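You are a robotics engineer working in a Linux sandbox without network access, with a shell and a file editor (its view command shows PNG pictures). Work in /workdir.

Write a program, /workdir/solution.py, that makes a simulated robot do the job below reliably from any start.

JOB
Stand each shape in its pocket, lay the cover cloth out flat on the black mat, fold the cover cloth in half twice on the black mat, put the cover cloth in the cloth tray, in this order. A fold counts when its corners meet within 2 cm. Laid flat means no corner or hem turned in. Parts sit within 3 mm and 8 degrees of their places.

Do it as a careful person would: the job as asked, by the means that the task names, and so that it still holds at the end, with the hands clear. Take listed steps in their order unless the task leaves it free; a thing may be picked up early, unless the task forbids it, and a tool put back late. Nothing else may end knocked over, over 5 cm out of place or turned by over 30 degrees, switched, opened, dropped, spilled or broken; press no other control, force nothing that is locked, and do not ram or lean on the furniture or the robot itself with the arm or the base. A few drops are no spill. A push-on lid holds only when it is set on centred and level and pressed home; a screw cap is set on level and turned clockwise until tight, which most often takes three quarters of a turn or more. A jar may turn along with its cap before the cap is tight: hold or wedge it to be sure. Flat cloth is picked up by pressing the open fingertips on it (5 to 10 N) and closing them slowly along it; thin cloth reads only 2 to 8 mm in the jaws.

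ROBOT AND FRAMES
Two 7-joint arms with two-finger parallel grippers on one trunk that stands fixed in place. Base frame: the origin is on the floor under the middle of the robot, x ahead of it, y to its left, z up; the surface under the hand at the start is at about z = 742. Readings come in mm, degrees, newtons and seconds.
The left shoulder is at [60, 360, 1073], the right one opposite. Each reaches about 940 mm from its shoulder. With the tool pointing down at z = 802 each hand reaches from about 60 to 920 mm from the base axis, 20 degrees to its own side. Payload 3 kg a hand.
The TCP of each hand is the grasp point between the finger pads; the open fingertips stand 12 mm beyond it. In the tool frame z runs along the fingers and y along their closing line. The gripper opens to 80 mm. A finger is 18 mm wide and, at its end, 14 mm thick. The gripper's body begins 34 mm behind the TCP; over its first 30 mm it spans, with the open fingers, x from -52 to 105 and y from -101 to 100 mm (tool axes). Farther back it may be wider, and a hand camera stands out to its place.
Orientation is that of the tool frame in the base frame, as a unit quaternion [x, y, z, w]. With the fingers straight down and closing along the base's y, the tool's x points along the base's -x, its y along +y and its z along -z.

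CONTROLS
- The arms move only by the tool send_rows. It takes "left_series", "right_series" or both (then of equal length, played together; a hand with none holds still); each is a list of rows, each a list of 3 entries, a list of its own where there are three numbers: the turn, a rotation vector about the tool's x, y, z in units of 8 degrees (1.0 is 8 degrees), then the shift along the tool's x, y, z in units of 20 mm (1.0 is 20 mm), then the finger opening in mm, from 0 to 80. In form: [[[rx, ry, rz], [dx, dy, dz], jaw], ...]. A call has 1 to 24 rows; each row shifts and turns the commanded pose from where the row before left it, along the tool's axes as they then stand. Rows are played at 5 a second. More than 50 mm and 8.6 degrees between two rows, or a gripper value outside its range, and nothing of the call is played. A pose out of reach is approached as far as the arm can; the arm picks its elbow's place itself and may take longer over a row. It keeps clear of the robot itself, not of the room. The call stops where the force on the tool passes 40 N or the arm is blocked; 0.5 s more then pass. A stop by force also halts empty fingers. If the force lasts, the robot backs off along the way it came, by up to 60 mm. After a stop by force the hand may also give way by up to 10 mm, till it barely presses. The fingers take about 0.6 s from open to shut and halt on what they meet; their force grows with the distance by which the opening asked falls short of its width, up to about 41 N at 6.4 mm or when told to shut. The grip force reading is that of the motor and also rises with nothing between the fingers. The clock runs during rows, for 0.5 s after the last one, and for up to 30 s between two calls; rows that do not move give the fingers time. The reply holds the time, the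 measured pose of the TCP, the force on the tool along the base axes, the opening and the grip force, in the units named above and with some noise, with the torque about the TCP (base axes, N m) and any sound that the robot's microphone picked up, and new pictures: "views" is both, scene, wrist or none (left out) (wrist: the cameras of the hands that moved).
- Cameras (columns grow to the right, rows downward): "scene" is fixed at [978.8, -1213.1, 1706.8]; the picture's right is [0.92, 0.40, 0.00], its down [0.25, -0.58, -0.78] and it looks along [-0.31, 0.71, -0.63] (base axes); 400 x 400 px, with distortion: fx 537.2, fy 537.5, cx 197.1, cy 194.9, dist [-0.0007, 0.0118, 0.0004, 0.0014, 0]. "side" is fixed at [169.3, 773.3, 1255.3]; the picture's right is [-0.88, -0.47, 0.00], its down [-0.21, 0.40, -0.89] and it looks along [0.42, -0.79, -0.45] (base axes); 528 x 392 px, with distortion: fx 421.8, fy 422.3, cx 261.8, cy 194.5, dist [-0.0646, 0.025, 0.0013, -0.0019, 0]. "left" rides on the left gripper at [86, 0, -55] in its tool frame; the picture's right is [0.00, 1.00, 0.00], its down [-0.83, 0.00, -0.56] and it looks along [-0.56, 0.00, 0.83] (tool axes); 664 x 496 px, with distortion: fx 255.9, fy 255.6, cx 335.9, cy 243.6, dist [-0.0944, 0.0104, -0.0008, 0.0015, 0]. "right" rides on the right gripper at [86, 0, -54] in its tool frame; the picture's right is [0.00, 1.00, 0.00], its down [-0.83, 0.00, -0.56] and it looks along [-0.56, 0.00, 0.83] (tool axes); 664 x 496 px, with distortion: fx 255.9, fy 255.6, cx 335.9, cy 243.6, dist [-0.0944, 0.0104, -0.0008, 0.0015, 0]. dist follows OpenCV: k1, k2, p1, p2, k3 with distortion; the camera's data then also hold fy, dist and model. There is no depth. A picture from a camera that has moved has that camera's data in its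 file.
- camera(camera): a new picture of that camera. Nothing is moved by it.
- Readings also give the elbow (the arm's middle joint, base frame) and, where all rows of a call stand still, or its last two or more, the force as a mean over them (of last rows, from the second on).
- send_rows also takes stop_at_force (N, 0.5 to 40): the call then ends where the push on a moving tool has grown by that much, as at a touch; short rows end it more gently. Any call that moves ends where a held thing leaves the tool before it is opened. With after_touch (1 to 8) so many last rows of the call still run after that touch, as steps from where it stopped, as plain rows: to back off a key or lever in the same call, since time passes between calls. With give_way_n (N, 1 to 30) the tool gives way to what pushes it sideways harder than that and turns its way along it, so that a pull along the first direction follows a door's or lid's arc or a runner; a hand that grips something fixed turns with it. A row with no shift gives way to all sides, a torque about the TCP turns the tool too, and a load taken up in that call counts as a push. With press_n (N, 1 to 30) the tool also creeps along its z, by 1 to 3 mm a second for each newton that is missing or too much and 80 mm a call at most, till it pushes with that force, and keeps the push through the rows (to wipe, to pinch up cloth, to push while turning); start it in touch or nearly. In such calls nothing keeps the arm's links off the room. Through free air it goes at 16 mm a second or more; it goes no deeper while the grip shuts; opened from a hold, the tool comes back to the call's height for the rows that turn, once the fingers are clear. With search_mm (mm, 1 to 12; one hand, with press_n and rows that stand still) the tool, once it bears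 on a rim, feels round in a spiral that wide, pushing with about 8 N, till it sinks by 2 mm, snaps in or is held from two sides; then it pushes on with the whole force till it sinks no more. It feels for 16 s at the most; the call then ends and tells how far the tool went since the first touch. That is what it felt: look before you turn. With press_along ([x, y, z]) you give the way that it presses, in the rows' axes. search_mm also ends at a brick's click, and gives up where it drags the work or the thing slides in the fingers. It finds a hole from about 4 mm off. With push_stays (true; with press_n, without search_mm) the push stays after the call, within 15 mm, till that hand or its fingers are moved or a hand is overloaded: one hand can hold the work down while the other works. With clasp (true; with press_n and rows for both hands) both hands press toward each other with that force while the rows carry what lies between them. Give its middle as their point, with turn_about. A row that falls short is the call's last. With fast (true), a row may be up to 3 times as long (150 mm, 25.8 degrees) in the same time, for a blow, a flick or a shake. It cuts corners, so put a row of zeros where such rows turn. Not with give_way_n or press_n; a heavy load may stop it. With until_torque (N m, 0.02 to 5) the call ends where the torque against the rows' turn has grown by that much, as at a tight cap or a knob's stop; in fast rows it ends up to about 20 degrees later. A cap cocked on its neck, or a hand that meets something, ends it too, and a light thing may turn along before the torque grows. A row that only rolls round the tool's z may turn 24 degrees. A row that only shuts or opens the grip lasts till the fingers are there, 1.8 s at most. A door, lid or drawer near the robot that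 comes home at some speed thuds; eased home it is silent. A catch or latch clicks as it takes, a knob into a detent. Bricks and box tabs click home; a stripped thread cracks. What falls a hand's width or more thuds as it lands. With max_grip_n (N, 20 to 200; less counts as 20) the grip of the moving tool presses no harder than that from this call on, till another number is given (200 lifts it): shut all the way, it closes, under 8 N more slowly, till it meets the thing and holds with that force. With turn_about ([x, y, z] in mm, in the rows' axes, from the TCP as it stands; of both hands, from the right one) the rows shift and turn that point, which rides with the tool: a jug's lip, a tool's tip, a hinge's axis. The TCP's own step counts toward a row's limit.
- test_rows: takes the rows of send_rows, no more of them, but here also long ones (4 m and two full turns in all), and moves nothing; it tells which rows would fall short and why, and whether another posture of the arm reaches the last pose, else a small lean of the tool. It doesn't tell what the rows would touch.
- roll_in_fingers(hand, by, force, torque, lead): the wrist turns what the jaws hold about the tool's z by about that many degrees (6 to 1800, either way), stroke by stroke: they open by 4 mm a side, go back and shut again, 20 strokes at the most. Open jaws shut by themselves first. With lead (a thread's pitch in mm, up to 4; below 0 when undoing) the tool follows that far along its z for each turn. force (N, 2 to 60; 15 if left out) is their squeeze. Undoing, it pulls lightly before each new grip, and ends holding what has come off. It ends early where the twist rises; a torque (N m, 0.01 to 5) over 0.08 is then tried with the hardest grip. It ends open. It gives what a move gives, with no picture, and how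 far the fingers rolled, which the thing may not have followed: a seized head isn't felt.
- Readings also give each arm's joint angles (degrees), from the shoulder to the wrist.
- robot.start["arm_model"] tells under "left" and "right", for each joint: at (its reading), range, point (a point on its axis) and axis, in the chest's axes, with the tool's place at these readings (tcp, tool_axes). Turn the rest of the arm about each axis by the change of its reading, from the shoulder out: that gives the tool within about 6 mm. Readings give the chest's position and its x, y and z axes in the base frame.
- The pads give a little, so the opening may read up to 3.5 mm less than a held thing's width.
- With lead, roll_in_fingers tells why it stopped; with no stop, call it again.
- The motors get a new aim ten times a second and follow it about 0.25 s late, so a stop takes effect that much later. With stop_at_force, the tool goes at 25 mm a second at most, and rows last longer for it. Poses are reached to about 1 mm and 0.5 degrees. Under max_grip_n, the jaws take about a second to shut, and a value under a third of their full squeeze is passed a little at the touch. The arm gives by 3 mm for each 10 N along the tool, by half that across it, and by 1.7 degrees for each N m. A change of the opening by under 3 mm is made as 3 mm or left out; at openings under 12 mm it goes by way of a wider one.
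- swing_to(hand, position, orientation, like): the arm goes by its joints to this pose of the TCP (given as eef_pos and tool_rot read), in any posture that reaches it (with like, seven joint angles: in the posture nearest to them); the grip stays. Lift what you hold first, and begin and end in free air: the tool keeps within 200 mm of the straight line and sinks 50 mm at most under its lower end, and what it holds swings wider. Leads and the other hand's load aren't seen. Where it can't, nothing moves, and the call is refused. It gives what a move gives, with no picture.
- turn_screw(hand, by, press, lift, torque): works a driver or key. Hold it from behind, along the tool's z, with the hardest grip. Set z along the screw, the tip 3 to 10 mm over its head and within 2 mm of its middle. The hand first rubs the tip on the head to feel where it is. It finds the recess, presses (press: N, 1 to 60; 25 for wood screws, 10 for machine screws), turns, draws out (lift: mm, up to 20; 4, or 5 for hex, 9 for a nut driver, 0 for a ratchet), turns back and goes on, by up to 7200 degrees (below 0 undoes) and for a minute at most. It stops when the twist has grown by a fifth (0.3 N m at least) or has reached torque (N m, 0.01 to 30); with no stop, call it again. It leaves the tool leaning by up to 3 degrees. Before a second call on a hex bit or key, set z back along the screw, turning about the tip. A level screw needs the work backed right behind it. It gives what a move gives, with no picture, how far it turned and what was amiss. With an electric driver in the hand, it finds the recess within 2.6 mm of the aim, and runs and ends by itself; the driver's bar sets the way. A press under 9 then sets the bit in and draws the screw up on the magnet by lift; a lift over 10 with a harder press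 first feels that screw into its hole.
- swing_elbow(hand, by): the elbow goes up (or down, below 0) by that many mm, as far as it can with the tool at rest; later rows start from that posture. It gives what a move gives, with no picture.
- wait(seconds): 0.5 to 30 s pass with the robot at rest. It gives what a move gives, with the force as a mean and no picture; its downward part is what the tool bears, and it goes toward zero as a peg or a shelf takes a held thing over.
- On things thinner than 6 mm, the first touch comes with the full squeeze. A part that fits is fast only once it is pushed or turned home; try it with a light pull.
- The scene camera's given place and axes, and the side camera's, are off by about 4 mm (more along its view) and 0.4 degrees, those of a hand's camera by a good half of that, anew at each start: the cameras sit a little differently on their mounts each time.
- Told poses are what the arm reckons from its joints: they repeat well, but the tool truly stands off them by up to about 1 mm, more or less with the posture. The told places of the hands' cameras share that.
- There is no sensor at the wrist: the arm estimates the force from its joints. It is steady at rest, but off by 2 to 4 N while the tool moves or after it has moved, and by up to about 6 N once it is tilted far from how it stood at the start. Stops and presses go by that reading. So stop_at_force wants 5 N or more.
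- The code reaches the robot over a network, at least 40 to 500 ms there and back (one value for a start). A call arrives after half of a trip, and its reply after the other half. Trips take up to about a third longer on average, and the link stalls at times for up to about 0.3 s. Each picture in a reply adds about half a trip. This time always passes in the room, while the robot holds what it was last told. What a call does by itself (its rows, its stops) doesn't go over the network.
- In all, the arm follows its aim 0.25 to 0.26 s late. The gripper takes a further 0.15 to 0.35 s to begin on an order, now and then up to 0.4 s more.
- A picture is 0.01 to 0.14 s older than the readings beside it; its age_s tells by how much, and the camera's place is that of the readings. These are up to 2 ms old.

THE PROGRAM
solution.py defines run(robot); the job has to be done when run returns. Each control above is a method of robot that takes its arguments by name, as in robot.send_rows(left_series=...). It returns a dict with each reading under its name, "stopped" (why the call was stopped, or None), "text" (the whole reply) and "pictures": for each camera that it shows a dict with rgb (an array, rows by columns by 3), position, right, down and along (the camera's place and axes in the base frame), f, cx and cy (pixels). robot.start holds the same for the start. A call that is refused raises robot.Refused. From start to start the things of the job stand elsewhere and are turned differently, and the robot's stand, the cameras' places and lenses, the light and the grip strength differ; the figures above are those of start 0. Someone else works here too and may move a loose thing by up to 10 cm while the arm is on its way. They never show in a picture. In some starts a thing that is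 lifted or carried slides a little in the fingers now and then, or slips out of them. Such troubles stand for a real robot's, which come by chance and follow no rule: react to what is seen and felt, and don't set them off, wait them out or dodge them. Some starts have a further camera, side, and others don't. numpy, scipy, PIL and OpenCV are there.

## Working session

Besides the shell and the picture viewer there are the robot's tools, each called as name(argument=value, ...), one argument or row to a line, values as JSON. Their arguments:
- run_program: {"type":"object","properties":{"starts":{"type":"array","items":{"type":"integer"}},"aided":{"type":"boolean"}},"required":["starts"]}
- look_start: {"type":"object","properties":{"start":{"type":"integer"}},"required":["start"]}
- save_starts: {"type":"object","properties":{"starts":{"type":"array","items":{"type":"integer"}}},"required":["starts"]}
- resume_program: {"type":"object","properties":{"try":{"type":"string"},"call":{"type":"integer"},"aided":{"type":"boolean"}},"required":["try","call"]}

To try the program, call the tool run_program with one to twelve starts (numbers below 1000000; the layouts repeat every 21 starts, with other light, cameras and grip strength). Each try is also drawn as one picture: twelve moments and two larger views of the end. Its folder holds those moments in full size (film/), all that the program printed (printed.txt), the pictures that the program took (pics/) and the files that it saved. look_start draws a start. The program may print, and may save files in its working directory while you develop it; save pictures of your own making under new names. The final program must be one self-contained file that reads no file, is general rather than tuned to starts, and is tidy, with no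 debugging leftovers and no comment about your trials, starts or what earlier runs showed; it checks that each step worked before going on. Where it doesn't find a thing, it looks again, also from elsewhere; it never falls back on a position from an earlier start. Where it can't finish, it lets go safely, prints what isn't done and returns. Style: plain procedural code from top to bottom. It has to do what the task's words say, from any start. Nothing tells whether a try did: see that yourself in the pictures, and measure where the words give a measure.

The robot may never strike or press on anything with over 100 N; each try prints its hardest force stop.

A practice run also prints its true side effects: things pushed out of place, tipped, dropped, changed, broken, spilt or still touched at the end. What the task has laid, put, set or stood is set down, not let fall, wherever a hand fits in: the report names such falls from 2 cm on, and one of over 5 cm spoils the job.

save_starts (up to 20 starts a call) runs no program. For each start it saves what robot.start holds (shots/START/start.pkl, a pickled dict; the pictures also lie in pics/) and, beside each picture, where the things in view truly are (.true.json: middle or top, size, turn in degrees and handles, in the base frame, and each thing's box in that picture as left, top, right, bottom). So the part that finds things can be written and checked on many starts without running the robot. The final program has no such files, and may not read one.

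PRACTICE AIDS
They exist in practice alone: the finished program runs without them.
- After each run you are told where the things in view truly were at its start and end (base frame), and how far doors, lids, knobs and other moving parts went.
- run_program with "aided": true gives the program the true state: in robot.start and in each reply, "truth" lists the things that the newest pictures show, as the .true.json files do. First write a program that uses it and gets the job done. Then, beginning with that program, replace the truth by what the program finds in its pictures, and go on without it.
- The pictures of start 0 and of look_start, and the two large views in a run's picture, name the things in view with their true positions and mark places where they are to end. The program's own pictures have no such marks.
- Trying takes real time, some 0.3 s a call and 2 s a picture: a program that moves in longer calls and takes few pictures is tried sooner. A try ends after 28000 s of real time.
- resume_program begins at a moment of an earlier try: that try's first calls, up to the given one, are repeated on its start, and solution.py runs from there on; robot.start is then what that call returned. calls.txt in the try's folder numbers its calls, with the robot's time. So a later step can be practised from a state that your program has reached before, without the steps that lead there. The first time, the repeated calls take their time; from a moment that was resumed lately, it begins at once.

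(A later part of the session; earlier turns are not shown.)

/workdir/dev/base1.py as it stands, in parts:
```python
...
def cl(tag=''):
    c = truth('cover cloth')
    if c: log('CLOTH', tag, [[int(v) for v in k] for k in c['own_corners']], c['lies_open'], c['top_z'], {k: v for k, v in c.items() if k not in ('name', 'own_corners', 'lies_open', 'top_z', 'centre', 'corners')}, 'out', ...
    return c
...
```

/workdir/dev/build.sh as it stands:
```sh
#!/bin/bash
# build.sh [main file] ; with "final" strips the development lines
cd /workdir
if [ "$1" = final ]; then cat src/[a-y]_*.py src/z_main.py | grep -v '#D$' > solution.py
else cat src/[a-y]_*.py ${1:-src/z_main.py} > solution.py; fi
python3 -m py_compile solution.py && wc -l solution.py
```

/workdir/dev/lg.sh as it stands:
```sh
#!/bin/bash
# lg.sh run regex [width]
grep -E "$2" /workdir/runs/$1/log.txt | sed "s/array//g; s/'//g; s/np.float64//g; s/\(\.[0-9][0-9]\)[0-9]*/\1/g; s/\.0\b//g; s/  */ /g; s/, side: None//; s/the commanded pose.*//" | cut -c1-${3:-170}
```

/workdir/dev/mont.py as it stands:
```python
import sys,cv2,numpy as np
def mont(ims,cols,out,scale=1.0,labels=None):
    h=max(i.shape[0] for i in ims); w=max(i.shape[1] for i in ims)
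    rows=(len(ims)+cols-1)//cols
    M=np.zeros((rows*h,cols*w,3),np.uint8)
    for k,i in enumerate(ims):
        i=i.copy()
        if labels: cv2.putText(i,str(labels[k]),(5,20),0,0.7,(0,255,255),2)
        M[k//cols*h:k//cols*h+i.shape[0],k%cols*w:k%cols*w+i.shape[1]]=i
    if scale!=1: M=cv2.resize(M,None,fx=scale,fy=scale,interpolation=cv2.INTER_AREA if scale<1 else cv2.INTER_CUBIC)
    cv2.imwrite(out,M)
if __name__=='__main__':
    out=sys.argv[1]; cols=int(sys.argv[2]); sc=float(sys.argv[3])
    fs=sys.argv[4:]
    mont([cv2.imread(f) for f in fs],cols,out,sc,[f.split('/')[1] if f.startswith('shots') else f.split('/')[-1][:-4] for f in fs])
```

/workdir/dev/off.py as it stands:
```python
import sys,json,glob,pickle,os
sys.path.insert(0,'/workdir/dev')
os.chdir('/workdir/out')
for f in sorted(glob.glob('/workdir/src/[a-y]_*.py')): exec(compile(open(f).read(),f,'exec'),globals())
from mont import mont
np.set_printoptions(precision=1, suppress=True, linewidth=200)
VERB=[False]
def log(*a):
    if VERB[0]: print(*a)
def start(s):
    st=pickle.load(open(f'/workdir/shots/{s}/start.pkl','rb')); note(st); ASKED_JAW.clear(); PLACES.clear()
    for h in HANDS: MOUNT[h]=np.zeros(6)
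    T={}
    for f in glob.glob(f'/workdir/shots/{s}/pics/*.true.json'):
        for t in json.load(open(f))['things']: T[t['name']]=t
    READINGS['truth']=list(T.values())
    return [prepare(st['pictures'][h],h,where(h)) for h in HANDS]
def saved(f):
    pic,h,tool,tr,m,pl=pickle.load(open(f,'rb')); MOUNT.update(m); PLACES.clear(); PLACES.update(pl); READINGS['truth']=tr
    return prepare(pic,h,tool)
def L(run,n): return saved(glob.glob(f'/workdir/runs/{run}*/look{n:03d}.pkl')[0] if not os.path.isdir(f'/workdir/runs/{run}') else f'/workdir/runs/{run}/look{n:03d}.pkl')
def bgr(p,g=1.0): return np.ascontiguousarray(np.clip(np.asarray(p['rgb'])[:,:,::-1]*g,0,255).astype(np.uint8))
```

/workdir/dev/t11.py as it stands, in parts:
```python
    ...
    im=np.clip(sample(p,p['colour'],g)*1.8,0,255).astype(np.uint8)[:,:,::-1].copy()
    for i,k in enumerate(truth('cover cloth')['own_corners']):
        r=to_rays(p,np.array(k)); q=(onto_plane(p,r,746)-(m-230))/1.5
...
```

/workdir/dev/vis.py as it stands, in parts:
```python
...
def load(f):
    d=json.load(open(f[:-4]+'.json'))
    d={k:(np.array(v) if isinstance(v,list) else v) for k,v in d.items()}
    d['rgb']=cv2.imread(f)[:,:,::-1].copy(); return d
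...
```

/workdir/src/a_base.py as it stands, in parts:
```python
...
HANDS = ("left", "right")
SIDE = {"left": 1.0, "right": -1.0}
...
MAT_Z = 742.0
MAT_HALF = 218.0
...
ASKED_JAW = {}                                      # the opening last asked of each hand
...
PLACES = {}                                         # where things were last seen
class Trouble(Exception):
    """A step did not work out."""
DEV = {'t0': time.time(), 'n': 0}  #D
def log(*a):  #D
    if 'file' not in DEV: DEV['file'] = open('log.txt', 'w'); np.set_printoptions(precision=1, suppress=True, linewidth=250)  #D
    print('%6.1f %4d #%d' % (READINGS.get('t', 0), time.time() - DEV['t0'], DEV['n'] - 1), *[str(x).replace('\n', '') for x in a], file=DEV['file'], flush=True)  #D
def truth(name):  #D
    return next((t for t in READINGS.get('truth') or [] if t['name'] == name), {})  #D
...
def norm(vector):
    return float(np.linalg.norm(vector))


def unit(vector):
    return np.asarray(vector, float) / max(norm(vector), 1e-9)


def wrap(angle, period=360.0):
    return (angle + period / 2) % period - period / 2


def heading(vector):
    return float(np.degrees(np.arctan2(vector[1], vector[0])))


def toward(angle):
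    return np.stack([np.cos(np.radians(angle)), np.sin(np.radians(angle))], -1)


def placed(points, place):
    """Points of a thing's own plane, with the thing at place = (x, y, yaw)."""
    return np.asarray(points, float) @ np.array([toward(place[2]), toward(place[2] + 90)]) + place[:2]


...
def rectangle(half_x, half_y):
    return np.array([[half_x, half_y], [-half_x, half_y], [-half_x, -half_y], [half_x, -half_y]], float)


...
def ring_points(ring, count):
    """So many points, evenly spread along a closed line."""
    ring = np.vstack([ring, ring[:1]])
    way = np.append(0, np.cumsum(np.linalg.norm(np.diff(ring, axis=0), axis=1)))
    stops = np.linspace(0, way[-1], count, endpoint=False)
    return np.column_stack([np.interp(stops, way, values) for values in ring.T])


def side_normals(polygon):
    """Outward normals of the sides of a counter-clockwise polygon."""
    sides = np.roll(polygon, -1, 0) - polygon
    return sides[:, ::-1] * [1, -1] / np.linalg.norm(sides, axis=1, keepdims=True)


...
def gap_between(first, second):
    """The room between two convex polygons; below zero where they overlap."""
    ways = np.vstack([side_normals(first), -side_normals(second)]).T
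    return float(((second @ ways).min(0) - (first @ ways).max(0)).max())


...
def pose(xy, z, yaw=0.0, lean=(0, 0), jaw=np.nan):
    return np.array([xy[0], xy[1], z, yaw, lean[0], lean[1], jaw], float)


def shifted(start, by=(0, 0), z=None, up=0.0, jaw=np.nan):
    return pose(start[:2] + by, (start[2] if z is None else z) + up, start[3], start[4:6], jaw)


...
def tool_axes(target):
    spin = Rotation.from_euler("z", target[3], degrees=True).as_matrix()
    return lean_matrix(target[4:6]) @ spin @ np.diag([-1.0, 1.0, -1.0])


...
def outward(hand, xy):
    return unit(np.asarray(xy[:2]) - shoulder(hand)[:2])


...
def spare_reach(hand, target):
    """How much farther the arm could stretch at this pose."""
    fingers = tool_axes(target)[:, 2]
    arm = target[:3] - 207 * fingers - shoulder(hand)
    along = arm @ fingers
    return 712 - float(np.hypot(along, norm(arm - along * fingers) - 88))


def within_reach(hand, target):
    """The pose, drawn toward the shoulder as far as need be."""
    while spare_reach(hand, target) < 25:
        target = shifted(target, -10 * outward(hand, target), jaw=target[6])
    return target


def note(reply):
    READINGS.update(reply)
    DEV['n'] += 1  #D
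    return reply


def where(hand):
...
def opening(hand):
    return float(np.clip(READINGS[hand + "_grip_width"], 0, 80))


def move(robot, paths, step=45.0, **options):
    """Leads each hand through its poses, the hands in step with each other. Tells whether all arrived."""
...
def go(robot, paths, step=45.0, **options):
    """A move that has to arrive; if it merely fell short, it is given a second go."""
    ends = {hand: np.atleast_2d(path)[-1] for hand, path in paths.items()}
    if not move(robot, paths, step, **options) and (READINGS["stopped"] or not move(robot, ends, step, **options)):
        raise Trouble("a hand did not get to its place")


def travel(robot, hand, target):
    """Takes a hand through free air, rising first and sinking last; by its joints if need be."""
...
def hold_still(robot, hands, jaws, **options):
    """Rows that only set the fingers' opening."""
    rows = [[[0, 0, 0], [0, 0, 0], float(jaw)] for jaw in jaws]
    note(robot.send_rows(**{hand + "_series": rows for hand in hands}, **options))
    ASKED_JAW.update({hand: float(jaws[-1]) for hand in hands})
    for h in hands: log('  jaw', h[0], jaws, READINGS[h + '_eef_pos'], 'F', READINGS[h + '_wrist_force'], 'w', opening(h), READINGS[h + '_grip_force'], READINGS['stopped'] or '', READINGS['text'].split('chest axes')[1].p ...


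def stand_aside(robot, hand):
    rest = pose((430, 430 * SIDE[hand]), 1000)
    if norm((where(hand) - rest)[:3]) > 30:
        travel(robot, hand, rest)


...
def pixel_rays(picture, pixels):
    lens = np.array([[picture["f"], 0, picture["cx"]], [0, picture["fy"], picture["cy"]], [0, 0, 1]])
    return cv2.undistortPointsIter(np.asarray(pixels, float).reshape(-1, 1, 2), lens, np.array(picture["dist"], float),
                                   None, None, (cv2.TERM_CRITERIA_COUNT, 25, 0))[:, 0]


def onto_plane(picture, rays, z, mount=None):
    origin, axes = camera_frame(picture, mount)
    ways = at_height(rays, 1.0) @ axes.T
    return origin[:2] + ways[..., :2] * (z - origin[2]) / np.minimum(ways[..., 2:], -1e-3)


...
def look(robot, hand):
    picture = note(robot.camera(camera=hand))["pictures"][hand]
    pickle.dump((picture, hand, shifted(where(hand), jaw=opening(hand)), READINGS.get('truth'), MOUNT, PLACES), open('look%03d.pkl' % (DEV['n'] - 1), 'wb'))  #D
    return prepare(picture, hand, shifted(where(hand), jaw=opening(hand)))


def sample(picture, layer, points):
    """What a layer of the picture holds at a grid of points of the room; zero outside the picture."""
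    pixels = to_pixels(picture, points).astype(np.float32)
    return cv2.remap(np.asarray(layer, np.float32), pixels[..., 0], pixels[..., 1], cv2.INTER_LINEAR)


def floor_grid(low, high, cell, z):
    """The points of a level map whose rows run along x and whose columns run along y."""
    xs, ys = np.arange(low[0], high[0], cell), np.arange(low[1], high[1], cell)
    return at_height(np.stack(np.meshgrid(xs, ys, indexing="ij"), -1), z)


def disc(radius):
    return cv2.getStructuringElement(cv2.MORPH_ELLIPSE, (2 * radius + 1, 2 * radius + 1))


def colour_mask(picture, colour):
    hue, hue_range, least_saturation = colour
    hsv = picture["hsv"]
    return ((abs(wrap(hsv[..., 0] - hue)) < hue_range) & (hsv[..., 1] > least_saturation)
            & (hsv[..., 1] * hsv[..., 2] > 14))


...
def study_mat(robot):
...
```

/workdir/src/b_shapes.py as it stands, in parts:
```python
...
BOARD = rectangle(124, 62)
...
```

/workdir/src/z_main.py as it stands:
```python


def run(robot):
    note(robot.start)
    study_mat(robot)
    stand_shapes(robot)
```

View /workdir/out/m1.png

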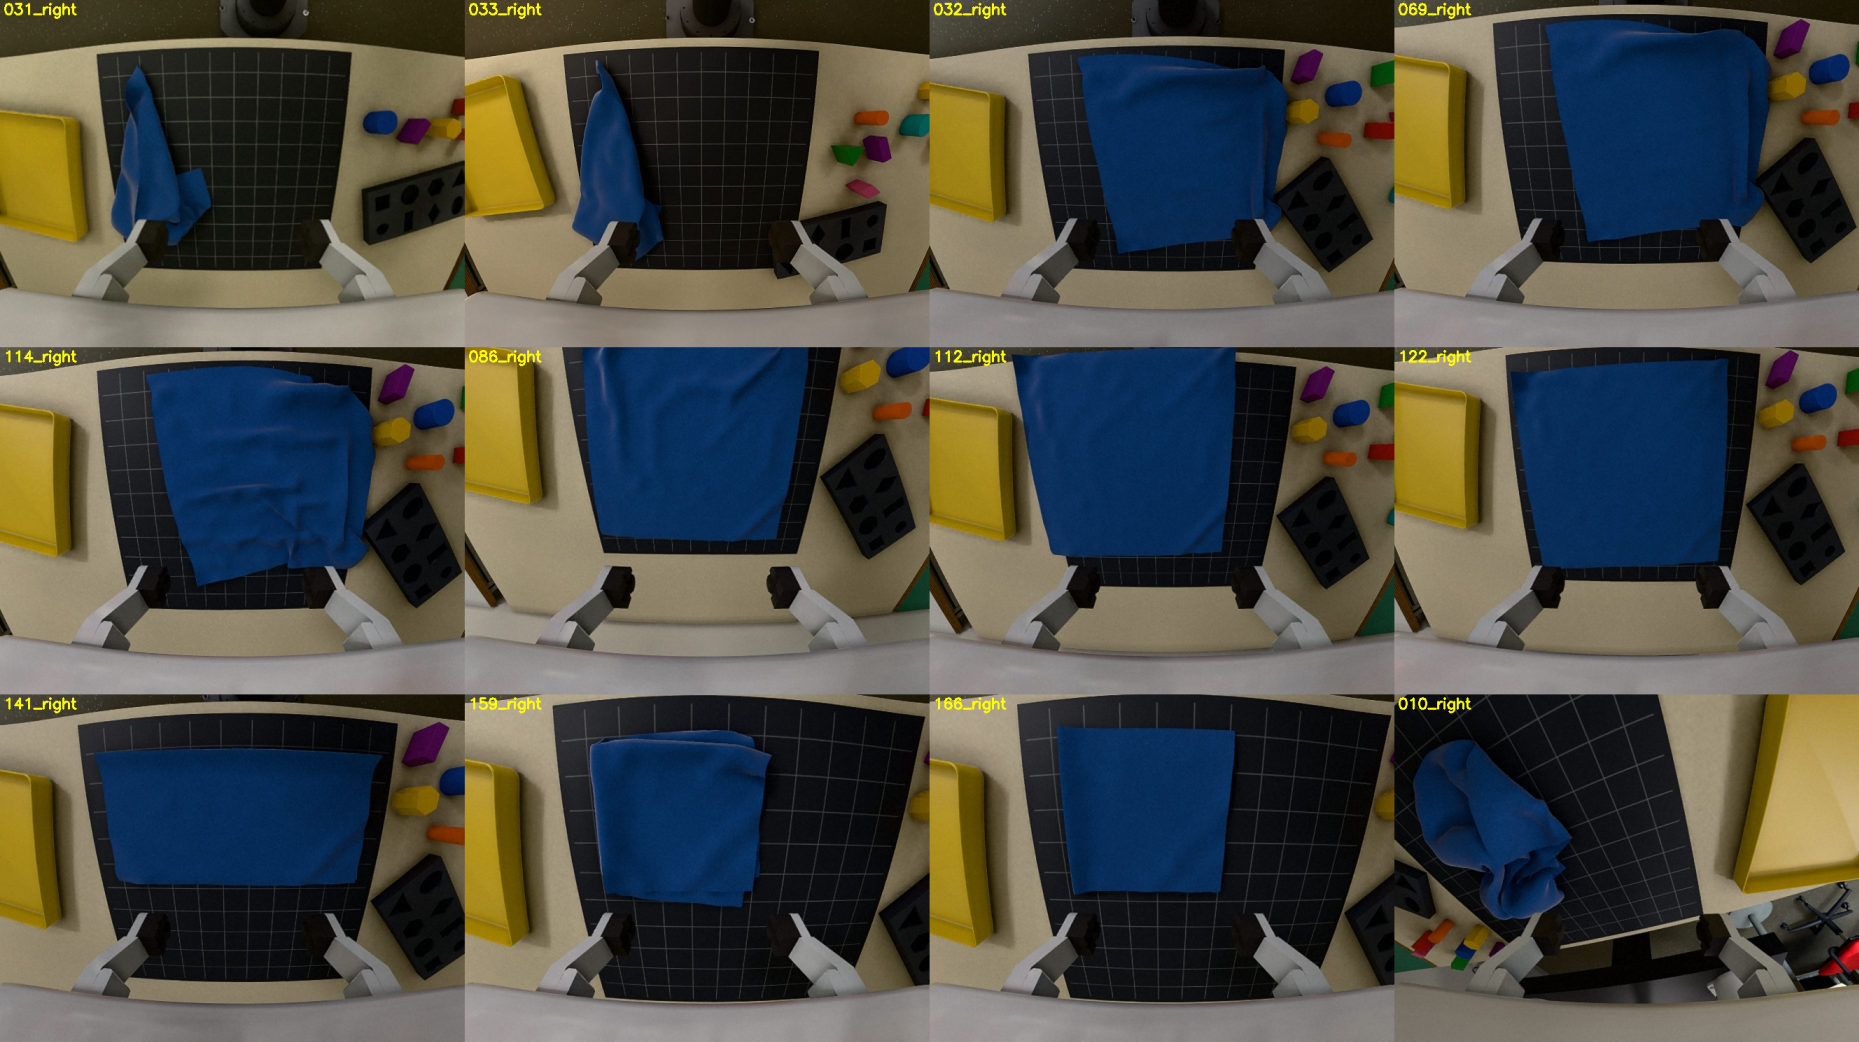

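```bash
cd /workdir && grep -E "black mat|cloth tray" out/summ.txt | head -42 | awk '{printf "%s%s%s ", $3,$4,(NR%2?"":$(NF-1)" |"); if(NR%8==0) print ""}'; echo; grep CLOTH runs/029_start5/log.txt | cut -c1-110; python3 -c "
import pickle
st=pickle.load(open('/workdir/shots/0/start.pkl','rb'))
m=st['arm_model']['left']
print([j['range'] for j in m['joints']] if 'joints' in m else m)"
cat > dev/m_gap.py <<'EOF'


def pr(middle, z, facing, gap, tl, tr):
    out = {}
    for hand, t in zip(HANDS, (tl, tr)):
        yaw = facing + 90 - 90 * SIDE[hand]
        out[hand] = pose(np.array(middle) - SIDE[hand] * gap / 2 * toward(facing), z, yaw, -t * toward(yaw), 45)
    return out
def run(robot):
    note(robot.start)
    move(robot, pr((580, -70), 950, -90, 400, 0, 0))
    for facing in (-90, -45, 0, -45, -90, -135, -180):
        move(robot, pr((580, -70), 860, facing, 300, 0, 0))
        if DEV.get(facing): continue
        DEV[facing] = 1
        for tl, tr in ((0, 0), (-10, -10), (-20, -20), (15, 0)):
            move(robot, pr((580, -70), 860, facing, 280, tl, tr))
            move(robot, pr((580, -70), 860, facing, 80, tl, tr), step=20)
            log('GAP', facing, tl, tr, norm((where('left') - where('right'))[:2]), where('left'), where('right'))
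            move(robot, pr((580, -70), 860, facing, 280, tl, tr))
    move(robot, pr((580, -70), 900, -135, 300, 0, 0))
    move(robot, pr((580, -70), 950, -90, 354, 0, 0))
    for x, z in ((580, 1200), (580, 1260), (400, 1200), (300, 1200), (240, 1200), (300, 1000), (300, 850), (700, 1200)):
        ok = move(robot, pr((x, -70), z, -90, 354, 0, 0))
        log('HIGH', x, z, ok, where('left'), where('right'), [spare_reach(h, where(h)) for h in HANDS])
EOF
dev/build.sh dev/m_gap.py
```

```text
[630.0,-170.0, [631.0,-571.0,-85.0 | [680.0,-170.0, [641.0,-596.0,-108.0 | [680.0,-170.0, [675.0,-579.0,-98.0 | [580.0,-70.0, [510.0,-473.0,-79.0 | 
[630.0,-70.0, [579.0,-492.0,-82.0 | [630.0,-70.0, [572.0,-492.0,-102.0 | [730.0,-170.0, [661.0,-587.0,-92.0 | [630.0,-220.0, [677.0,-607.0,-100.0 | 
[630.0,-120.0, [665.0,-544.0,-110.0 | [680.0,-70.0, [708.0,-458.0,-81.0 | [580.0,-70.0, [559.0,-477.0,-71.0 | [580.0,-20.0, [579.0,-415.0,-96.0 | 
[630.0,-70.0, [557.0,-464.0,-91.0 | [580.0,-220.0, [580.0,-637.0,-91.0 | [630.0,-120.0, [598.0,-512.0,-91.0 | [680.0,-170.0, [587.0,-536.0,-89.0 | 
[480.0,-70.0, [555.0,-467.0,-99.0 | [630.0,-70.0, [679.0,-461.0,-95.0 | [580.0,-120.0, [618.0,-526.0,-100.0 | [680.0,-70.0, [630.0,-466.0,-104.0 | 
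[630.0,-70.0, [645.0,-489.0,-102.0 | 
 230.8 CLOTH twice [[635, -51, 746], [629, -58, 743], [634, -64, 743], [633, -49, 747]] 0.27 758.0 {} out [[44
 230.8 CLOTH spine [ 538.5 -233.5]
 245.0 CLOTH pinched [[627, -41, 747], [623, -48, 744], [628, -54, 744], [624, -43, 748]] 0.23 773.0 {} out [[
 246.9 CLOTH low [[628, -49, 747], [623, -55, 744], [628, -61, 744], [626, -55, 749]] 0.21 814.0 {} out [[453,
 252.6 CLOTH hang [[704, -270, 743], [697, -278, 743], [702, -283, 747], [698, -285, 762]] 0.07 932.0 {} out [
 256.2 CLOTH mid [[689, -347, 744], [682, -353, 742], [687, -355, 746], [692, -362, 766]] 0.2 837.0 {} out [[6
 258.2 CLOTH down [[684, -404, 751], [678, -406, 747], [683, -410, 747], [686, -425, 751]] 0.24 783.0 {} out [
 262.9 CLOTH end [[684, -404, 751], [678, -406, 748], [683, -410, 747], [686, -424, 752]] 0.26 763.0 {} out [[
{'at': [11.56, -5.6, 6.02, 126.16, 0.68, 59.49, 17.23], 'range': [[-164.0, 164.0], [-99.0, 99.0], [-164.0, 164.0], [6.0, 174.0], [-164.0, 164.0], [-33.0, 179.0], [-209.0, 119.0]], 'point': [[60.0, 360.0, 0.0], [60.0, 360.0, 0.0], [29.8, 366.2, 314.5], [108.1, 341.3, 322.5], [463.7, 230.2, 198.1], [463.7, 230.2, 198.1], [547.6, 204.2, 91.0]], 'axis': [[0.0, 0.0, -1.0], [0.2004, 0.9797, 0.0], [0.0956, -0.0196, -0.9952], [0.3015, 0.9534, 0.0102], [-0.8224, 0.2546, 0.5088], [0.2957, 0.9553, 0.0], [0.0012, -0.0004, 1.0]], 'slides': [False, False, False, False, False, False, False], 'tcp': [547.5, 204.3, -9.0], 'tool_axes': [[-1.0, -0.0005, 0.0012], [-0.0005, 1.0, 0.0004], [-0.0012, 0.0004, -1.0]]}
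1094 solution.py
```

run_program(
  starts=[5],
)

```text
start 5: the program ran to its end; ended at 118 s after 78 calls; force stops 0; side effects: none; picture: runs/033_start5/film.png
truly, at the start (base frame, mm): shape board middle [726.0, 286.0, 750.0], turned -138.0 degrees; square prism middle [538.0, 350.0, 762.0], turned 6.0 degrees; thick cylinder middle [480.0, 256.0, 758.0], turned -84.0 degrees; hexagonal prism middle [514.0, 175.0, 761.0], turned 121.0 degrees; triangular prism middle [444.0, 339.0, 760.0], turned -114.0 degrees; thin cylinder middle [558.0, 244.0, 765.0], turned 81.0 degrees; flat slab middle [442.0, 179.0, 758.0], turned -108.0 degrees; diamond prism middle [512.0, 408.0, 760.0], turned -23.0 degrees; oval prism middle [674.0, 461.0, 759.0], turned -97.0 degrees; cover cloth middle [652.0, -38.0, 763.0], its own corners [[544.0, 43.0, 750.0], [596.0, -104.0, 743.0], [652.0, -55.0, 793.0], [719.0, 68.0, 743.0]], 28% lying open; black mat top [630.0, -70.0, 742.0], turned -90.0 degrees; cloth tray top [572.0, -492.0, 744.0], turned -102.0 degrees; cloth tray middle [572.0, -492.0, 757.0], turned -102.0 degrees
truly, at the end (base frame, mm): shape board middle [726.0, 286.0, 750.0], turned -138.0 degrees; square prism middle [538.0, 350.0, 762.0], turned 6.0 degrees; thick cylinder middle [480.0, 256.0, 758.0], turned -84.0 degrees; hexagonal prism middle [514.0, 175.0, 761.0], turned 121.0 degrees; triangular prism middle [444.0, 339.0, 760.0], turned -114.0 degrees; thin cylinder middle [558.0, 244.0, 765.0], turned 81.0 degrees; flat slab middle [442.0, 179.0, 758.0], turned -108.0 degrees; diamond prism middle [512.0, 408.0, 760.0], turned -23.0 degrees; oval prism middle [674.0, 461.0, 759.0], turned -97.0 degrees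; cover cloth middle [652.0, -38.0, 763.0], its own corners [[544.0, 43.0, 750.0], [596.0, -104.0, 743.0], [652.0, -55.0, 793.0], [719.0, 68.0, 743.0]], 28% lying open; black mat top [630.0, -70.0, 742.0], turned -90.0 degrees; cloth tray top [572.0, -492.0, 744.0], turned -102.0 degrees
```

```bash
cd /workdir && dev/lg.sh 033_start5 'GAP|HIGH' 200
```

```text
 8.1 13 #4 GAP -90 0 0 120.60 [580.4 -9.2 859.4 -89.8 -0.2 0.1 45. ] [ 579.6 -129.8 859.2 89.8 0.1 0.1 45. ]
 12.1 20 #7 GAP -90 -10 -10 85.10 [580.4 -27.6 858.7 -90.1 0.2 -10.3 45. ] [ 580.7 -112.7 860.4 89.7 -0.3 10.4 45. ]
 16.1 26 #10 GAP -90 -20 -20 80.60 [580. -30. 859.1 -90. -0.1 -19.8 45. ] [ 581. -110.6 859.9 89.8 -0. 20. 45. ]
 20.5 34 #13 GAP -90 15 0 154.5 [579.5 3. 859.5 -90.2 0.1 15. 45. ] [ 579.5 -151.5 859.8 90.1 -0.1 -0.1 45. ]
 26.8 41 #17 GAP -45 0 0 156.13 [521.8 -12. 859.7 -44.9 -0.3 0.2 45. ] [ 632.6 -122. 860.1 134.8 0.1 0.1 45. ]
 30.7 46 #20 GAP -45 -10 -10 85.77 [550.4 -40.3 859.3 -45. 7.4 -7.3 45. ] [ 610.3 -101.7 859.6 135. -7.1 7.5 45. ]
 35 50 #23 GAP -45 -20 -20 78.91 [552.1 -41.8 859.5 -45. 13.8 -14.1 45. ] [608.3 -97.2 859.6 134.9 -13.9 13.9 45. ]
 39.9 55 #26 GAP -45 15 0 157.61 [520.9 -10.7 859.8 -45. -10.8 10.7 45. ] [ 632.4 -122.1 859.9 134.8 -0.1 -0.3 45. ]
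 45 59 #30 GAP 0 0 0 240.30 [460.5 -70. 861.2 -0.3 -0.1 0.3 45. ] [700.8 -70.1 860.1 179.8 0.1 0.2 45. ]
 50.3 63 #33 GAP 0 -10 -10 138.30 [507.3 -70.5 859.8 -0.3 9.9 -0. 45. ] [645.6 -69.5 859.6 180. -9.9 0.1 45. ]
 54.3 66 #36 GAP 0 -20 -20 80.19 [539.7 -69.6 859. 0. 19.9 0.1 45. ] [619.9 -69.6 859.5 179.7 -19.6 0.1 45. ]
 58.7 70 #39 GAP 0 15 0 280.40 [440. -70.1 860.2 -0.1 -15.1 -0.1 45. ] [720.4 -69.2 860. 180. 0.1 -0.1 45. ]
 68 78 #45 GAP -135 0 0 113.63 [ 620.7 -30.1 858.7 -135. -0.3 0.1 45. ] [ 540.4 -110.5 859.8 45. -0.1 0.3 45. ]
 72.3 82 #48 GAP -135 -10 -10 85.63 [ 611.5 -38.7 859.5 -135. -7.2 -7.6 45. ] [550.5 -98.8 858.8 45.2 7. 7.3 45. ]
 76.1 86 #51 GAP -135 -20 -20 79.33 [ 608. -42. 859.1 -134.7 -14.2 -13.9 45. ] [551.8 -98. 859.3 44.9 14.3 13.7 45. ]
 80.9 91 #54 GAP -135 15 0 151.60 [ 630.6 -19.9 859.4 -135.2 10.9 10.4 45. ] [ 523.3 -127. 859.2 44.7 -0.1 0.1 45. ]
 86.1 97 #58 GAP -180 0 0 243.50 [ 701.8 -69.4 860.2 -180. 0.5 0.1 45. ] [458.3 -70.5 859.7 0.3 0. -0.2 45. ]
 89.8 100 #61 GAP -180 -10 -10 175.90 [ 667.5 -70.4 859.7 -179.9 -8.1 0.1 45. ] [491.6 -69.6 860. 0.1 9.6 0. 45. ]
 94.1 104 #64 GAP -180 -20 -20 79.40 [ 619.4 -70.6 860.6 -180.2 -20.3 -0.1 45. ] [540. -69.6 860.6 -0. 20. 0.3 45. ]
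 98.1 108 #67 GAP -180 15 0 278.60 [ 719.2 -69.9 859.6 -180.1 14.7 0.1 45. ] [440.6 -69.3 860.6 0.2 0.2 -0.5 45. ]
 104.7 113 #71 HIGH 580 1200 True [ 581.7 106.9 1200.5 -90.2 -0.3 -0.2 45. ] [ 578.6 -246.4 1199.6 89.8 0.2 0.2 45. ] [116.32, 158.25]
 105.7 114 #72 HIGH 580 1260 True [ 579.4 106.2 1259.7 -90.2 0.2 -0. 45. ] [ 580.2 -248.6 1259.9 89.7 -0.1 0.1 45. ] [83.90, 118.23]
 108.1 115 #73 HIGH 400 1200 True [ 400.1 106.9 1200.5 -89.7 -0. 0.2 45. ] [ 400.8 -246.7 1199.9 90.2 0.3 -0.3 45. ] [237.57, 282.59]
 109.5 116 #74 HIGH 300 1200 True [ 300.3 106.6 1199.8 -90.3 -0.1 -0.2 45. ] [ 299.7 -247.2 1200.5 90.2 0.2 0.3 45. ] [288.55, 334.46]
 110.6 117 #75 HIGH 240 1200 True [ 239.8 107.6 1200.1 -89.7 0.2 0. 45. ] [ 239.7 -246.9 1200.3 89.7 -0.4 -0.2 45. ] [311.23, 354.05]
 112.2 119 #76 HIGH 300 1000 True [299.1 107.4 999.4 -90.2 -0.5 0.5 45. ] [ 299.8 -246.9 1000.5 90.2 0. -0.3 45. ] [417.24, 489.06]
 113.9 120 #77 HIGH 300 850 True [301. 106.2 850.6 -89.7 0.4 -0.1 45. ] [ 300.5 -244.9 850.1 90.2 -0. 0.3 45. ] [450.73, 533.15]
 117.7 122 #78 HIGH 700 1200 True [ 699. 105.3 1200.7 -90.2 0.2 -0. 45. ] [ 700.8 -249.7 1200.1 89.7 0.1 0.1 45. ] [25.64, 58.36]
```

```bash
cd /workdir && cat > src/c_cloth.py <<'EOF'


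# ---------------------------------------------------------------- finding the cloth and the tray

CLOTH_SIDE = 374.0
CLOTH_COLOUR = (220, 20, 0.3)
TRAY = rectangle(125, 125)
TRAY_COLOUR = (50, 10, 0.66)
TRAY_RIM = 775.0
SHAPE_TOPS = 797.0


def largest_contour(mask):
    contours = cv2.findContours(mask.astype(np.uint8), cv2.RETR_EXTERNAL, cv2.CHAIN_APPROX_NONE)[0]
    contour = max(contours, key=cv2.contourArea, default=None)
    return contour[:, 0] if contour is not None and cv2.contourArea(contour) > 1500 else None


def locate_tray(robot):
    """Looks down on the tray's rim, from other places too if it isn't wholly in view."""
    beside = PLACES["mat"] - [0, MAT_HALF + 180]
    views = [PLACES.get("tray", beside)[:2], beside - [100, 120], beside + [120, 0], beside + [0, 120]]
    for view in views:
        travel(robot, "right", within_reach("right", pose(view + [60, 0], 1000, lean=(-16, 0), jaw=80)))
        picture = look(robot, "right")
        contour = largest_contour(cv2.morphologyEx(colour_mask(picture, TRAY_COLOUR).astype(np.uint8), cv2.MORPH_OPEN, disc(1)))
        if contour is not None:
            rim = onto_plane(picture, pixel_rays(picture, contour), TRAY_RIM)
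            middle, size, yaw = cv2.minAreaRect(rim.astype(np.float32))
            log('TRAY', np.array(middle), np.array(size), wrap(yaw, 90) - 90, truth('cloth tray').get('top'), truth('cloth tray').get('yaw'))  #D
            if abs(np.array(size) - 2 * TRAY[0]).max() < 16:
                PLACES["tray"] = np.array([*middle, wrap(yaw, 90) - 90])
                return
    raise Trouble("the tray is not to be seen")


def cloth_share(picture):
    """How much of each pixel the cloth covers."""
    blueness = cv2.GaussianBlur(picture["colour"] @ np.float32([-0.7, -0.3, 1]), (0, 0), 0.7)
    inside = cv2.morphologyEx(colour_mask(picture, CLOTH_COLOUR).astype(np.uint8), cv2.MORPH_OPEN, disc(1))
    full = cv2.dilate(cv2.medianBlur(blueness, 5), disc(4))
    return np.maximum(np.clip(blueness / np.maximum(full, 14), 0, 1) * cv2.dilate(inside, disc(3)), cv2.erode(inside, disc(4)))


def cloth_outline(pictures, z, around):
    """Points 2 mm apart, counter-clockwise round what the cloth covers at this height in all the pictures."""
    grid = floor_grid(around - 350, around + 350, 1.0, z)
    seen, bare = np.zeros((2, *grid.shape[:2]), np.float32)
    for picture in pictures:
        share = cloth_share(picture)
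        seen = np.maximum(seen, sample(picture, share * picture["free"], grid))
        bare = np.maximum(bare, sample(picture, (1 - share) * picture["free"], grid))
    covered = cv2.GaussianBlur(np.minimum(seen, 1 - bare), (0, 0), 1.0)
    contour = largest_contour(covered > 0.35)
    if contour is None:
        raise Trouble("the cloth is not to be seen")
    outline = grid[contour[:, 1], contour[:, 0], :2]
    return ring_points(outline, int(cv2.arcLength(contour, True) / 2))


def true_cloth():  #D
    c = truth('cover cloth')  #D
    return c and ([[int(v) for v in k] for k in c['own_corners']], c['lies_open'], c['top_z'])  #D
def view_cloth(robot):
    """The cloth's outline on the mat, as both hands see it from two places each."""
    pictures = []
    for offset, yaw in (((-110, 150), -55), ((50, 160), -105)):
        views = {hand: within_reach(hand, pose(PLACES["mat"] + np.array(offset) * [1, SIDE[hand]], 1010, yaw * SIDE[hand], jaw=80))
                 for hand in HANDS}
        go(robot, views)
        pictures += [look(robot, hand) for hand in HANDS]
    log('VIEW', true_cloth())  #D
    return cloth_outline(pictures, MAT_Z + 3, PLACES["mat"])


def find_tips(outline):
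    """Where the outline juts out: the place, the way inward, and how much it looks like a corner of the cloth."""
    angles, inward = [], 0
    for reach in (9, 22):
        before, after = ((np.roll(outline, way * reach, 0) - outline) @ [1, 1j] for way in (1, -1))
        angles.append(np.angle(before / after, deg=True) % 360)
        inward = inward + toward(np.angle(after, deg=True) + angles[-1] / 2)
    sharpest = np.min([np.roll(angles[0], shift) for shift in range(-10, 11)], 0)
    flaws = [np.maximum(angle - 95, (80 - angle) / 3).clip(0) for angle in angles]
    return [(outline[k], unit(inward[k]), -flaws[0][k] - flaws[1][k] / 3)
            for k in np.flatnonzero((angles[0] == sharpest) & (angles[0] < 165))]


def fit_corners(outline):
    """The four-sided figure that fits an outline, and by how much each strays from the other at worst."""
    middle, size, yaw = cv2.minAreaRect(outline.astype(np.float32))
    corners = placed(rectangle(size[0] / 2, size[1] / 2), np.array([*middle, yaw]))
    for _ in range(3):
        normals = side_normals(corners)
        nearest = (outline @ normals.T - (corners * normals).sum(1)).argmax(1)
        lines = []
        for side in range(4):
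            points = np.vstack([outline[nearest == side], corners[[side, (side + 1) % 4]]])
            dx, dy, x, y = cv2.fitLine(points.astype(np.float32), cv2.DIST_HUBER, 0, 0.01, 0.01)[:, 0]
            lines.append(np.array([dy, -dx, y * dx - x * dy], float))
        crossings = np.cross(np.roll(lines, 1, 0), lines)
        corners = crossings[:, :2] / crossings[:, 2:]
    figure = corners.astype(np.float32)
    strays = [abs(cv2.pointPolygonTest(figure, tuple(point), True)) for point in outline]
    strays += [np.linalg.norm(outline - corner, axis=1).min() for corner in corners]
    return np.roll(corners, -int(corners.sum(1).argmax()), 0), float(max(strays))


def side_lengths(corners):
    return np.linalg.norm(np.roll(corners, -1, 0) - corners, axis=1)


# ---------------------------------------------------------------- handling the cloth with both hands

PINCH_Z = MAT_Z + 17
LAY_Z = MAT_Z + 24
HAND_BODY = np.array([(0, 95, -34), (0, -95, -34), (105, 25, -36), (105, -25, -36), (-52, 0, -34), (50, 50, -34),
                      (50, -50, -34)])


def headroom(target):
    """How far the gripper's body stays above the table, the tray and the shapes in the board."""
    points = HAND_BODY @ tool_axes(target).T + target[:3]
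    floor = np.full(len(points), MAT_Z)
    for name, outline, top in (("tray", TRAY, TRAY_RIM), ("board", BOARD, SHAPE_TOPS)):
        if name in PLACES:
            local = placed(points[:, :2] - PLACES[name][:2], (0, 0, -PLACES[name][2]))
            floor[(abs(local) < outline[0] + 12).all(1)] = top
    return float((points[:, 2] - floor).min())


def pair(middle, z, facing, gap, jaw=np.nan):
    """Poses in which the hands face each other, the left one along that heading.

    They lean as far as it takes to keep the wrists apart, to reach, and to stay clear of what stands about.
    """
    most_tilt = float(np.clip((gap - 140 - 125 * toward(facing)[0] ** 2) / 7, -20, 24))
    poses = {}
    for hand in HANDS:
        yaw = facing + 90 - 90 * SIDE[hand]
        spot = middle - gap / 2 * toward(yaw)
        options = [pose(spot, z, yaw, lean * outward(hand, spot) - tilt * toward(yaw), jaw)
                   for lean in range(0, 31, 3) for tilt in np.arange(min(most_tilt, 0), most_tilt + 1, 3)]
        poses[hand] = max(options, key=lambda option: min(spare_reach(hand, option), 12) + min(headroom(option), 10))
    return poses


def pair_fits(poses):
    return all(3 < spare_reach(hand, target) < 545 and headroom(target) > 6 for hand, target in poses.items())


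def drawn_in(middle, z, facing, gap):
    """The middle of a pair of hands, brought nearer to the robot until both reach."""
    while min(spare_reach(hand, target) for hand, target in pair(middle, z, facing, gap).items()) < 8 and middle[0] > 400:
        middle = middle - [5, 0]
    return middle


def pair_now():
    left, right = where("left"), where("right")
    return np.array([*(left + right)[:3] / 2, wrap(heading(right - left) + 90) - 90, norm((right - left)[:2])])


def in_step(pairs):
    return {hand: [poses[hand] for poses in pairs] for hand in HANDS}


def wheel(robot, middle, z, facing, gap, jaw=np.nan, step=45.0):
    """Takes the hands to a new pair of poses, turning them round each other."""
    start, end = pair_now(), np.array([*middle, z, facing, gap])
    states = np.linspace(start, end, int(abs(end[3] - start[3]) / 30) + 2)[1:]
    go(robot, in_step([pair(state[:2], *state[2:], jaw) for state in states]), step)


def pinch(robot, targets, width):
    """Presses the open fingertips on the cloth and closes them along it."""
    go(robot, {hand: shifted(target, z=PINCH_Z + 50, jaw=width) for hand, target in targets.items()})
    go(robot, {hand: shifted(target, z=PINCH_Z) for hand, target in targets.items()}, step=15)
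    hold_still(robot, targets, [width] * 6, press_n=8)
    move(robot, {hand: [shifted(where(hand), jaw=jaw) for jaw in np.linspace(width, 14, 5)[1:]] for hand in targets})
    hold_still(robot, targets, [0])
    log('PINCHED', [opening(h) for h in targets], true_cloth())  #D
    check_hold(targets)


def holds_cloth(hand):
    return ASKED_JAW.get(hand) == 0 and opening(hand) > 0.7


def check_hold(hands):
    if not all(holds_cloth(hand) for hand in hands):
        raise Trouble("the cloth is not in the fingers")


def pinch_pair(robot, left, right, width):
    middle, facing, gap = (left + right) / 2, wrap(heading(right - left) + 90) - 90, norm(right - left)
    wheel(robot, middle, 880, facing, gap, width)
    pinch(robot, pair(middle, PINCH_Z - 5, facing, gap), width)


def release(robot, hands, way):
    """Opens the fingers and draws them off the cloth's edge."""
    hold_still(robot, hands, [32])
    move(robot, {hand: shifted(where(hand), 36 * way, up=7) for hand in hands}, step=20)
    go(robot, {hand: within_reach(hand, shifted(where(hand), z=880)) for hand in hands})


def swing_down(robot, end, way, facing, gap, hanging, run):
    """Swings the hanging cloth out, then trails it back along the way while sinking, so that it lands stretched out."""
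    z = MAT_Z + hanging + 22
    turn = drawn_in(end - run * way, z, facing, gap)
    far = pair(turn, z, facing, gap)
    start = {hand: shifted(far[hand], 49 * round(np.sqrt(hanging) / 4.6) * way) for hand in HANDS}
    go(robot, start, step=30)
    note(robot.wait(seconds=1.5))
    check_hold(HANDS)
    last = drawn_in(end, LAY_Z, facing, gap)
    heights = [LAY_Z + (z - LAY_Z) * norm(last - end) / run] * (norm(last - end) > 10) + [LAY_Z]
    log('SWING', turn, last, end, gap)  #D
    go(robot, in_step([far] + [pair(last, height, facing, gap) for height in heights]), step=49.5)
    release(robot, HANDS, way)


# ---------------------------------------------------------------- laying the cloth flat

CORNER_GAP = CLOTH_SIDE - 24        # between the hands, when they hold the two ends of a hem
AHEAD = np.array([1.0, 0.0])


def cloth_home():
    """Where the middle of the flat cloth is to be: amid the mat, unless the board reaches over that."""
    board, square = placed(BOARD, PLACES["board"]), rectangle(CLOTH_SIDE / 2, CLOTH_SIDE / 2)
    spots = [PLACES["mat"] + shift for shift in itertools.product(range(-16, 17, 4), repeat=2)]
    return max(spots, key=lambda spot: min(gap_between(spot + square, board), 25) - norm(spot - PLACES["mat"]) / 4)


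def choose_hem(outline):
    """Spots for the left and the right hand, at the two tips that are likeliest to be the ends of one hem."""
    choices = []
    for left, right in itertools.permutations(find_tips(outline), 2):
        length, facing = norm(right[0] - left[0]), wrap(heading(right[0] - left[0]) + 90) - 90
        if length < 130 or abs(facing + 90) > 100:
            continue
        axes = toward(np.array([facing, facing + 90]))
        spots = [tip + np.clip(axes @ inward * [17, 38], -27, 27) @ axes for tip, inward, _ in (left, right)]
        across = (outline - left[0]) @ axes[1]
        merit = left[2] + right[2] + min(length, CLOTH_SIDE) / 5 - min(max(length - CLOTH_SIDE - 12, 0), 50)
        merit -= min(across.max(), -across.min(), 80) / 2 + (left[0][0] + right[0][0]) / 30
        if pair_fits(pair(np.mean(spots, 0), PINCH_Z - 5, facing, norm(spots[1] - spots[0]))):
            if min(spots[0][0], spots[1][0]) > PLACES["mat"][0] - MAT_HALF + 5:
                choices.append((merit, spots))
    if not choices:
        raise Trouble("the cloth offers no hold for both hands")
    log('CHOSE', *max(choices, key=lambda choice: choice[0]))  #D
    return max(choices, key=lambda choice: choice[0])[1]


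def stretch(robot):
    """Lifts the cloth off the mat and parts the hands till it is taut. Gives the gap at which it just hangs straight."""
    x, y, _, facing, gap = pair_now()
    middle = np.array([min(PLACES["mat"][0], 600), PLACES["mat"][1]])
    wheel(robot, drawn_in(np.array([x, y]), 880, facing, gap), 880, facing, gap, step=30)
    wheel(robot, middle, 1130, -90, gap, step=35)
    check_hold(HANDS)
    move(robot, pair(middle, 1130, -90, CLOTH_SIDE * np.sqrt(2)), step=20, stop_at_force=5)
    gap = pair_now()[4] - 7
    log('STRETCHED', gap)  #D
    go(robot, pair(middle, 1130, -90, gap))
    check_hold(HANDS)
    return gap


def put_cloth_down(robot):
    """Trails whatever the hands still hold across the mat and lets go of it there."""
    holding = [hand for hand in HANDS if holds_cloth(hand)]
    for hand in sorted(HANDS, key=holds_cloth):
        if holding == [hand] and where(hand)[2] > 800:
            way = unit([-1, SIDE[hand] / 2])
            travel(robot, hand, within_reach(hand, pose(PLACES["mat"] - 170 * way, 1150, -90 * SIDE[hand])))
            move(robot, {hand: pose(PLACES["mat"] + 170 * way, LAY_Z, -90 * SIDE[hand])})
        hold_still(robot, [hand], [50])
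        holding = [other for other in holding if other != hand]
        move(robot, {hand: within_reach(hand, shifted(where(hand), z=max(where(hand)[2], 880)))})
        stand_aside(robot, hand)


def lies_flat(outline):
    corners, stray = fit_corners(outline)
    log('FLAT?', corners, side_lengths(corners), stray)  #D
    return stray < 9 and abs(side_lengths(corners) - CLOTH_SIDE).max() < 11 and abs(corners - PLACES["mat"]).max() < MAT_HALF + 2


def lay_flat(robot):
    """Spreads the cloth by two tips, over and over, until it lies on the mat as a full square.

    Held by anything but the ends of a hem, it is laid with its free edge toward the robot, where that edge's
    corners can be got at next.
    """
    drawn_home = False
    for _ in range(DEV.get('rounds', 12)):
        try:
            outline = view_cloth(robot)
            if lies_flat(outline):
                return
            pinch_pair(robot, *choose_hem(outline), 40)
            gap = stretch(robot)
            drawn_home = abs(gap - CORNER_GAP) < 20 and not drawn_home
            way = -AHEAD if drawn_home else AHEAD
            hanging = CLOTH_SIDE - 20
            swing_down(robot, cloth_home() + (CLOTH_SIDE / 2 - 27) * way, way, -90, gap, hanging, hanging + 20 * drawn_home)
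        except Trouble as trouble:
            print("Starting over with the cloth:", trouble)
            log('TROUBLE', trouble)  #D
            put_cloth_down(robot)
    raise Trouble("the cloth does not lie flat")
EOF
cat > dev/m_flat.py <<'EOF'


def run(robot):
    note(robot.start)
    try:
        study_mat(robot)
        t = next(t for t in robot.start['truth'] if t['name'] == 'shape board')
        PLACES['board'] = np.array([*t['centre'][:2], t['yaw']])
        locate_tray(robot)
        DEV['rounds'] = 5
        lay_flat(robot)
    except Exception:
        log('TROUBLE', traceback.format_exc().replace('\n', ' | '))
    log('END')
EOF
dev/build.sh dev/m_flat.py
cat > dev/t12.py <<'EOF'
exec(open('/workdir/dev/off.py').read())
VERB[0]=True
for s in (5,8,12):
    pics=start(s); m=np.array(truth('black mat')['top'][:2]); PLACES['mat']=m
    t=truth('shape board'); PLACES['board']=np.array([*t['centre'][:2], t['yaw']])
    t0=time.time(); o=cloth_outline(pics,745,m); print(len(o),time.time()-t0, cv2.contourArea(o.astype(np.float32),True))
    print([(t[0],round(t[2])) for t in find_tips(o)]); print(true_cloth())
    lies_flat(o); choose_hem(o); print(time.time()-t0, cloth_home())
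EOF
python3 dev/t12.py
```

```text
1398 solution.py
476 0.17967963218688965 35447.94635701038
[(array([541., -66.]), -6), (array([ 593.4, -103.4]), -18), (array([ 642.9, -142.9]), -31), (array([ 701.4, -131.6]), -79), (array([787.1, -96.9]), -39), (array([802., -45.]), -86), (array([774.8,  28. ]), -60), (array([717.6,  64. ]), -10), (array([671. ,  18.3]), -94), (array([658.8,  15.2]), -107), (array([583.8,  47. ]), -76), (array([548. ,  37.5]), 0), (array([552. , -13.6]), -34)]
([[544, 43, 750], [596, -104, 743], [652, -55, 793], [719, 68, 743]], 0.28, 809.0)
FLAT? [[ 797.9   27. ]
 [ 537.6   40.8]
 [ 613.6 -154.7]
 [ 798.3  -92.7]] [260.7 209.7 194.9 119.7] 35.48666117794169
CHOSE -20.42218517198807 [array([565.2,  19. ]), array([717.2,  36.6])]
0.32877516746520996 [630. -70.]
555 0.11710596084594727 34411.64290377707
[(array([ 495., -182.]), 0), (array([ 546.3, -220.3]), -14), (array([ 595.9, -258.9]), -13), (array([ 642.2, -255. ]), -93), (array([ 729.2, -234.8]), -56), (array([ 760., -198.]), -69), (array([ 752.3, -136. ]), -35), (array([673., -74.]), -7), (array([633. , -83.1]), -58), (array([596.5, -58. ]), -1), (array([ 583.6, -105. ]), -12), (array([565.3, -91.3]), -81), (array([505. , -75.2]), -4), (array([ 502.2, -115.8]), -6)]
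([[509, -75, 744], [550, -220, 743], [609, -170, 782], [681, -75, 744]], 0.27, 810.0)
FLAT? [[ 765.1 -115.1]
 [ 517.5  -79. ]
 [ 507.8 -209.9]
 [ 742.3 -261.5]] [250.2 131.2 240.1 148.1] 32.48889471137057
CHOSE -25.437077537983686 [array([520.3, -92. ]), array([ 672.8, -101. ])]
0.2699730396270752 [ 630. -120.]
450 0.09508991241455078 35349.40617352034
[(array([ 558., -171.]), -2), (array([ 667.7, -230.7]), -3), (array([ 711.3, -225. ]), -65), (array([ 821., -161.]), -41), (array([ 821. , -100.2]), -82), (array([799.2, -65.2]), -67), (array([718., -14.]), -5), (array([652.2, -59. ]), -69), (array([561.6, -69. ]), -17), (array([ 559. , -103.8]), -9)]
([[551, -58, 749], [630, -185, 744], [656, -141, 796], [719, -9, 743]], 0.26, 814.0)
FLAT? [[ 772.4  -15.8]
 [ 551.2  -95.4]
 [ 648.  -239.2]
 [ 838.  -158.4]] [235.1 173.3 206.5 156.9] 36.59311978767651
CHOSE -31.179530719522756 [array([721.5, -41.4]), array([579.6, -91.3])]
0.16306281089782715 [630. -70.]
```

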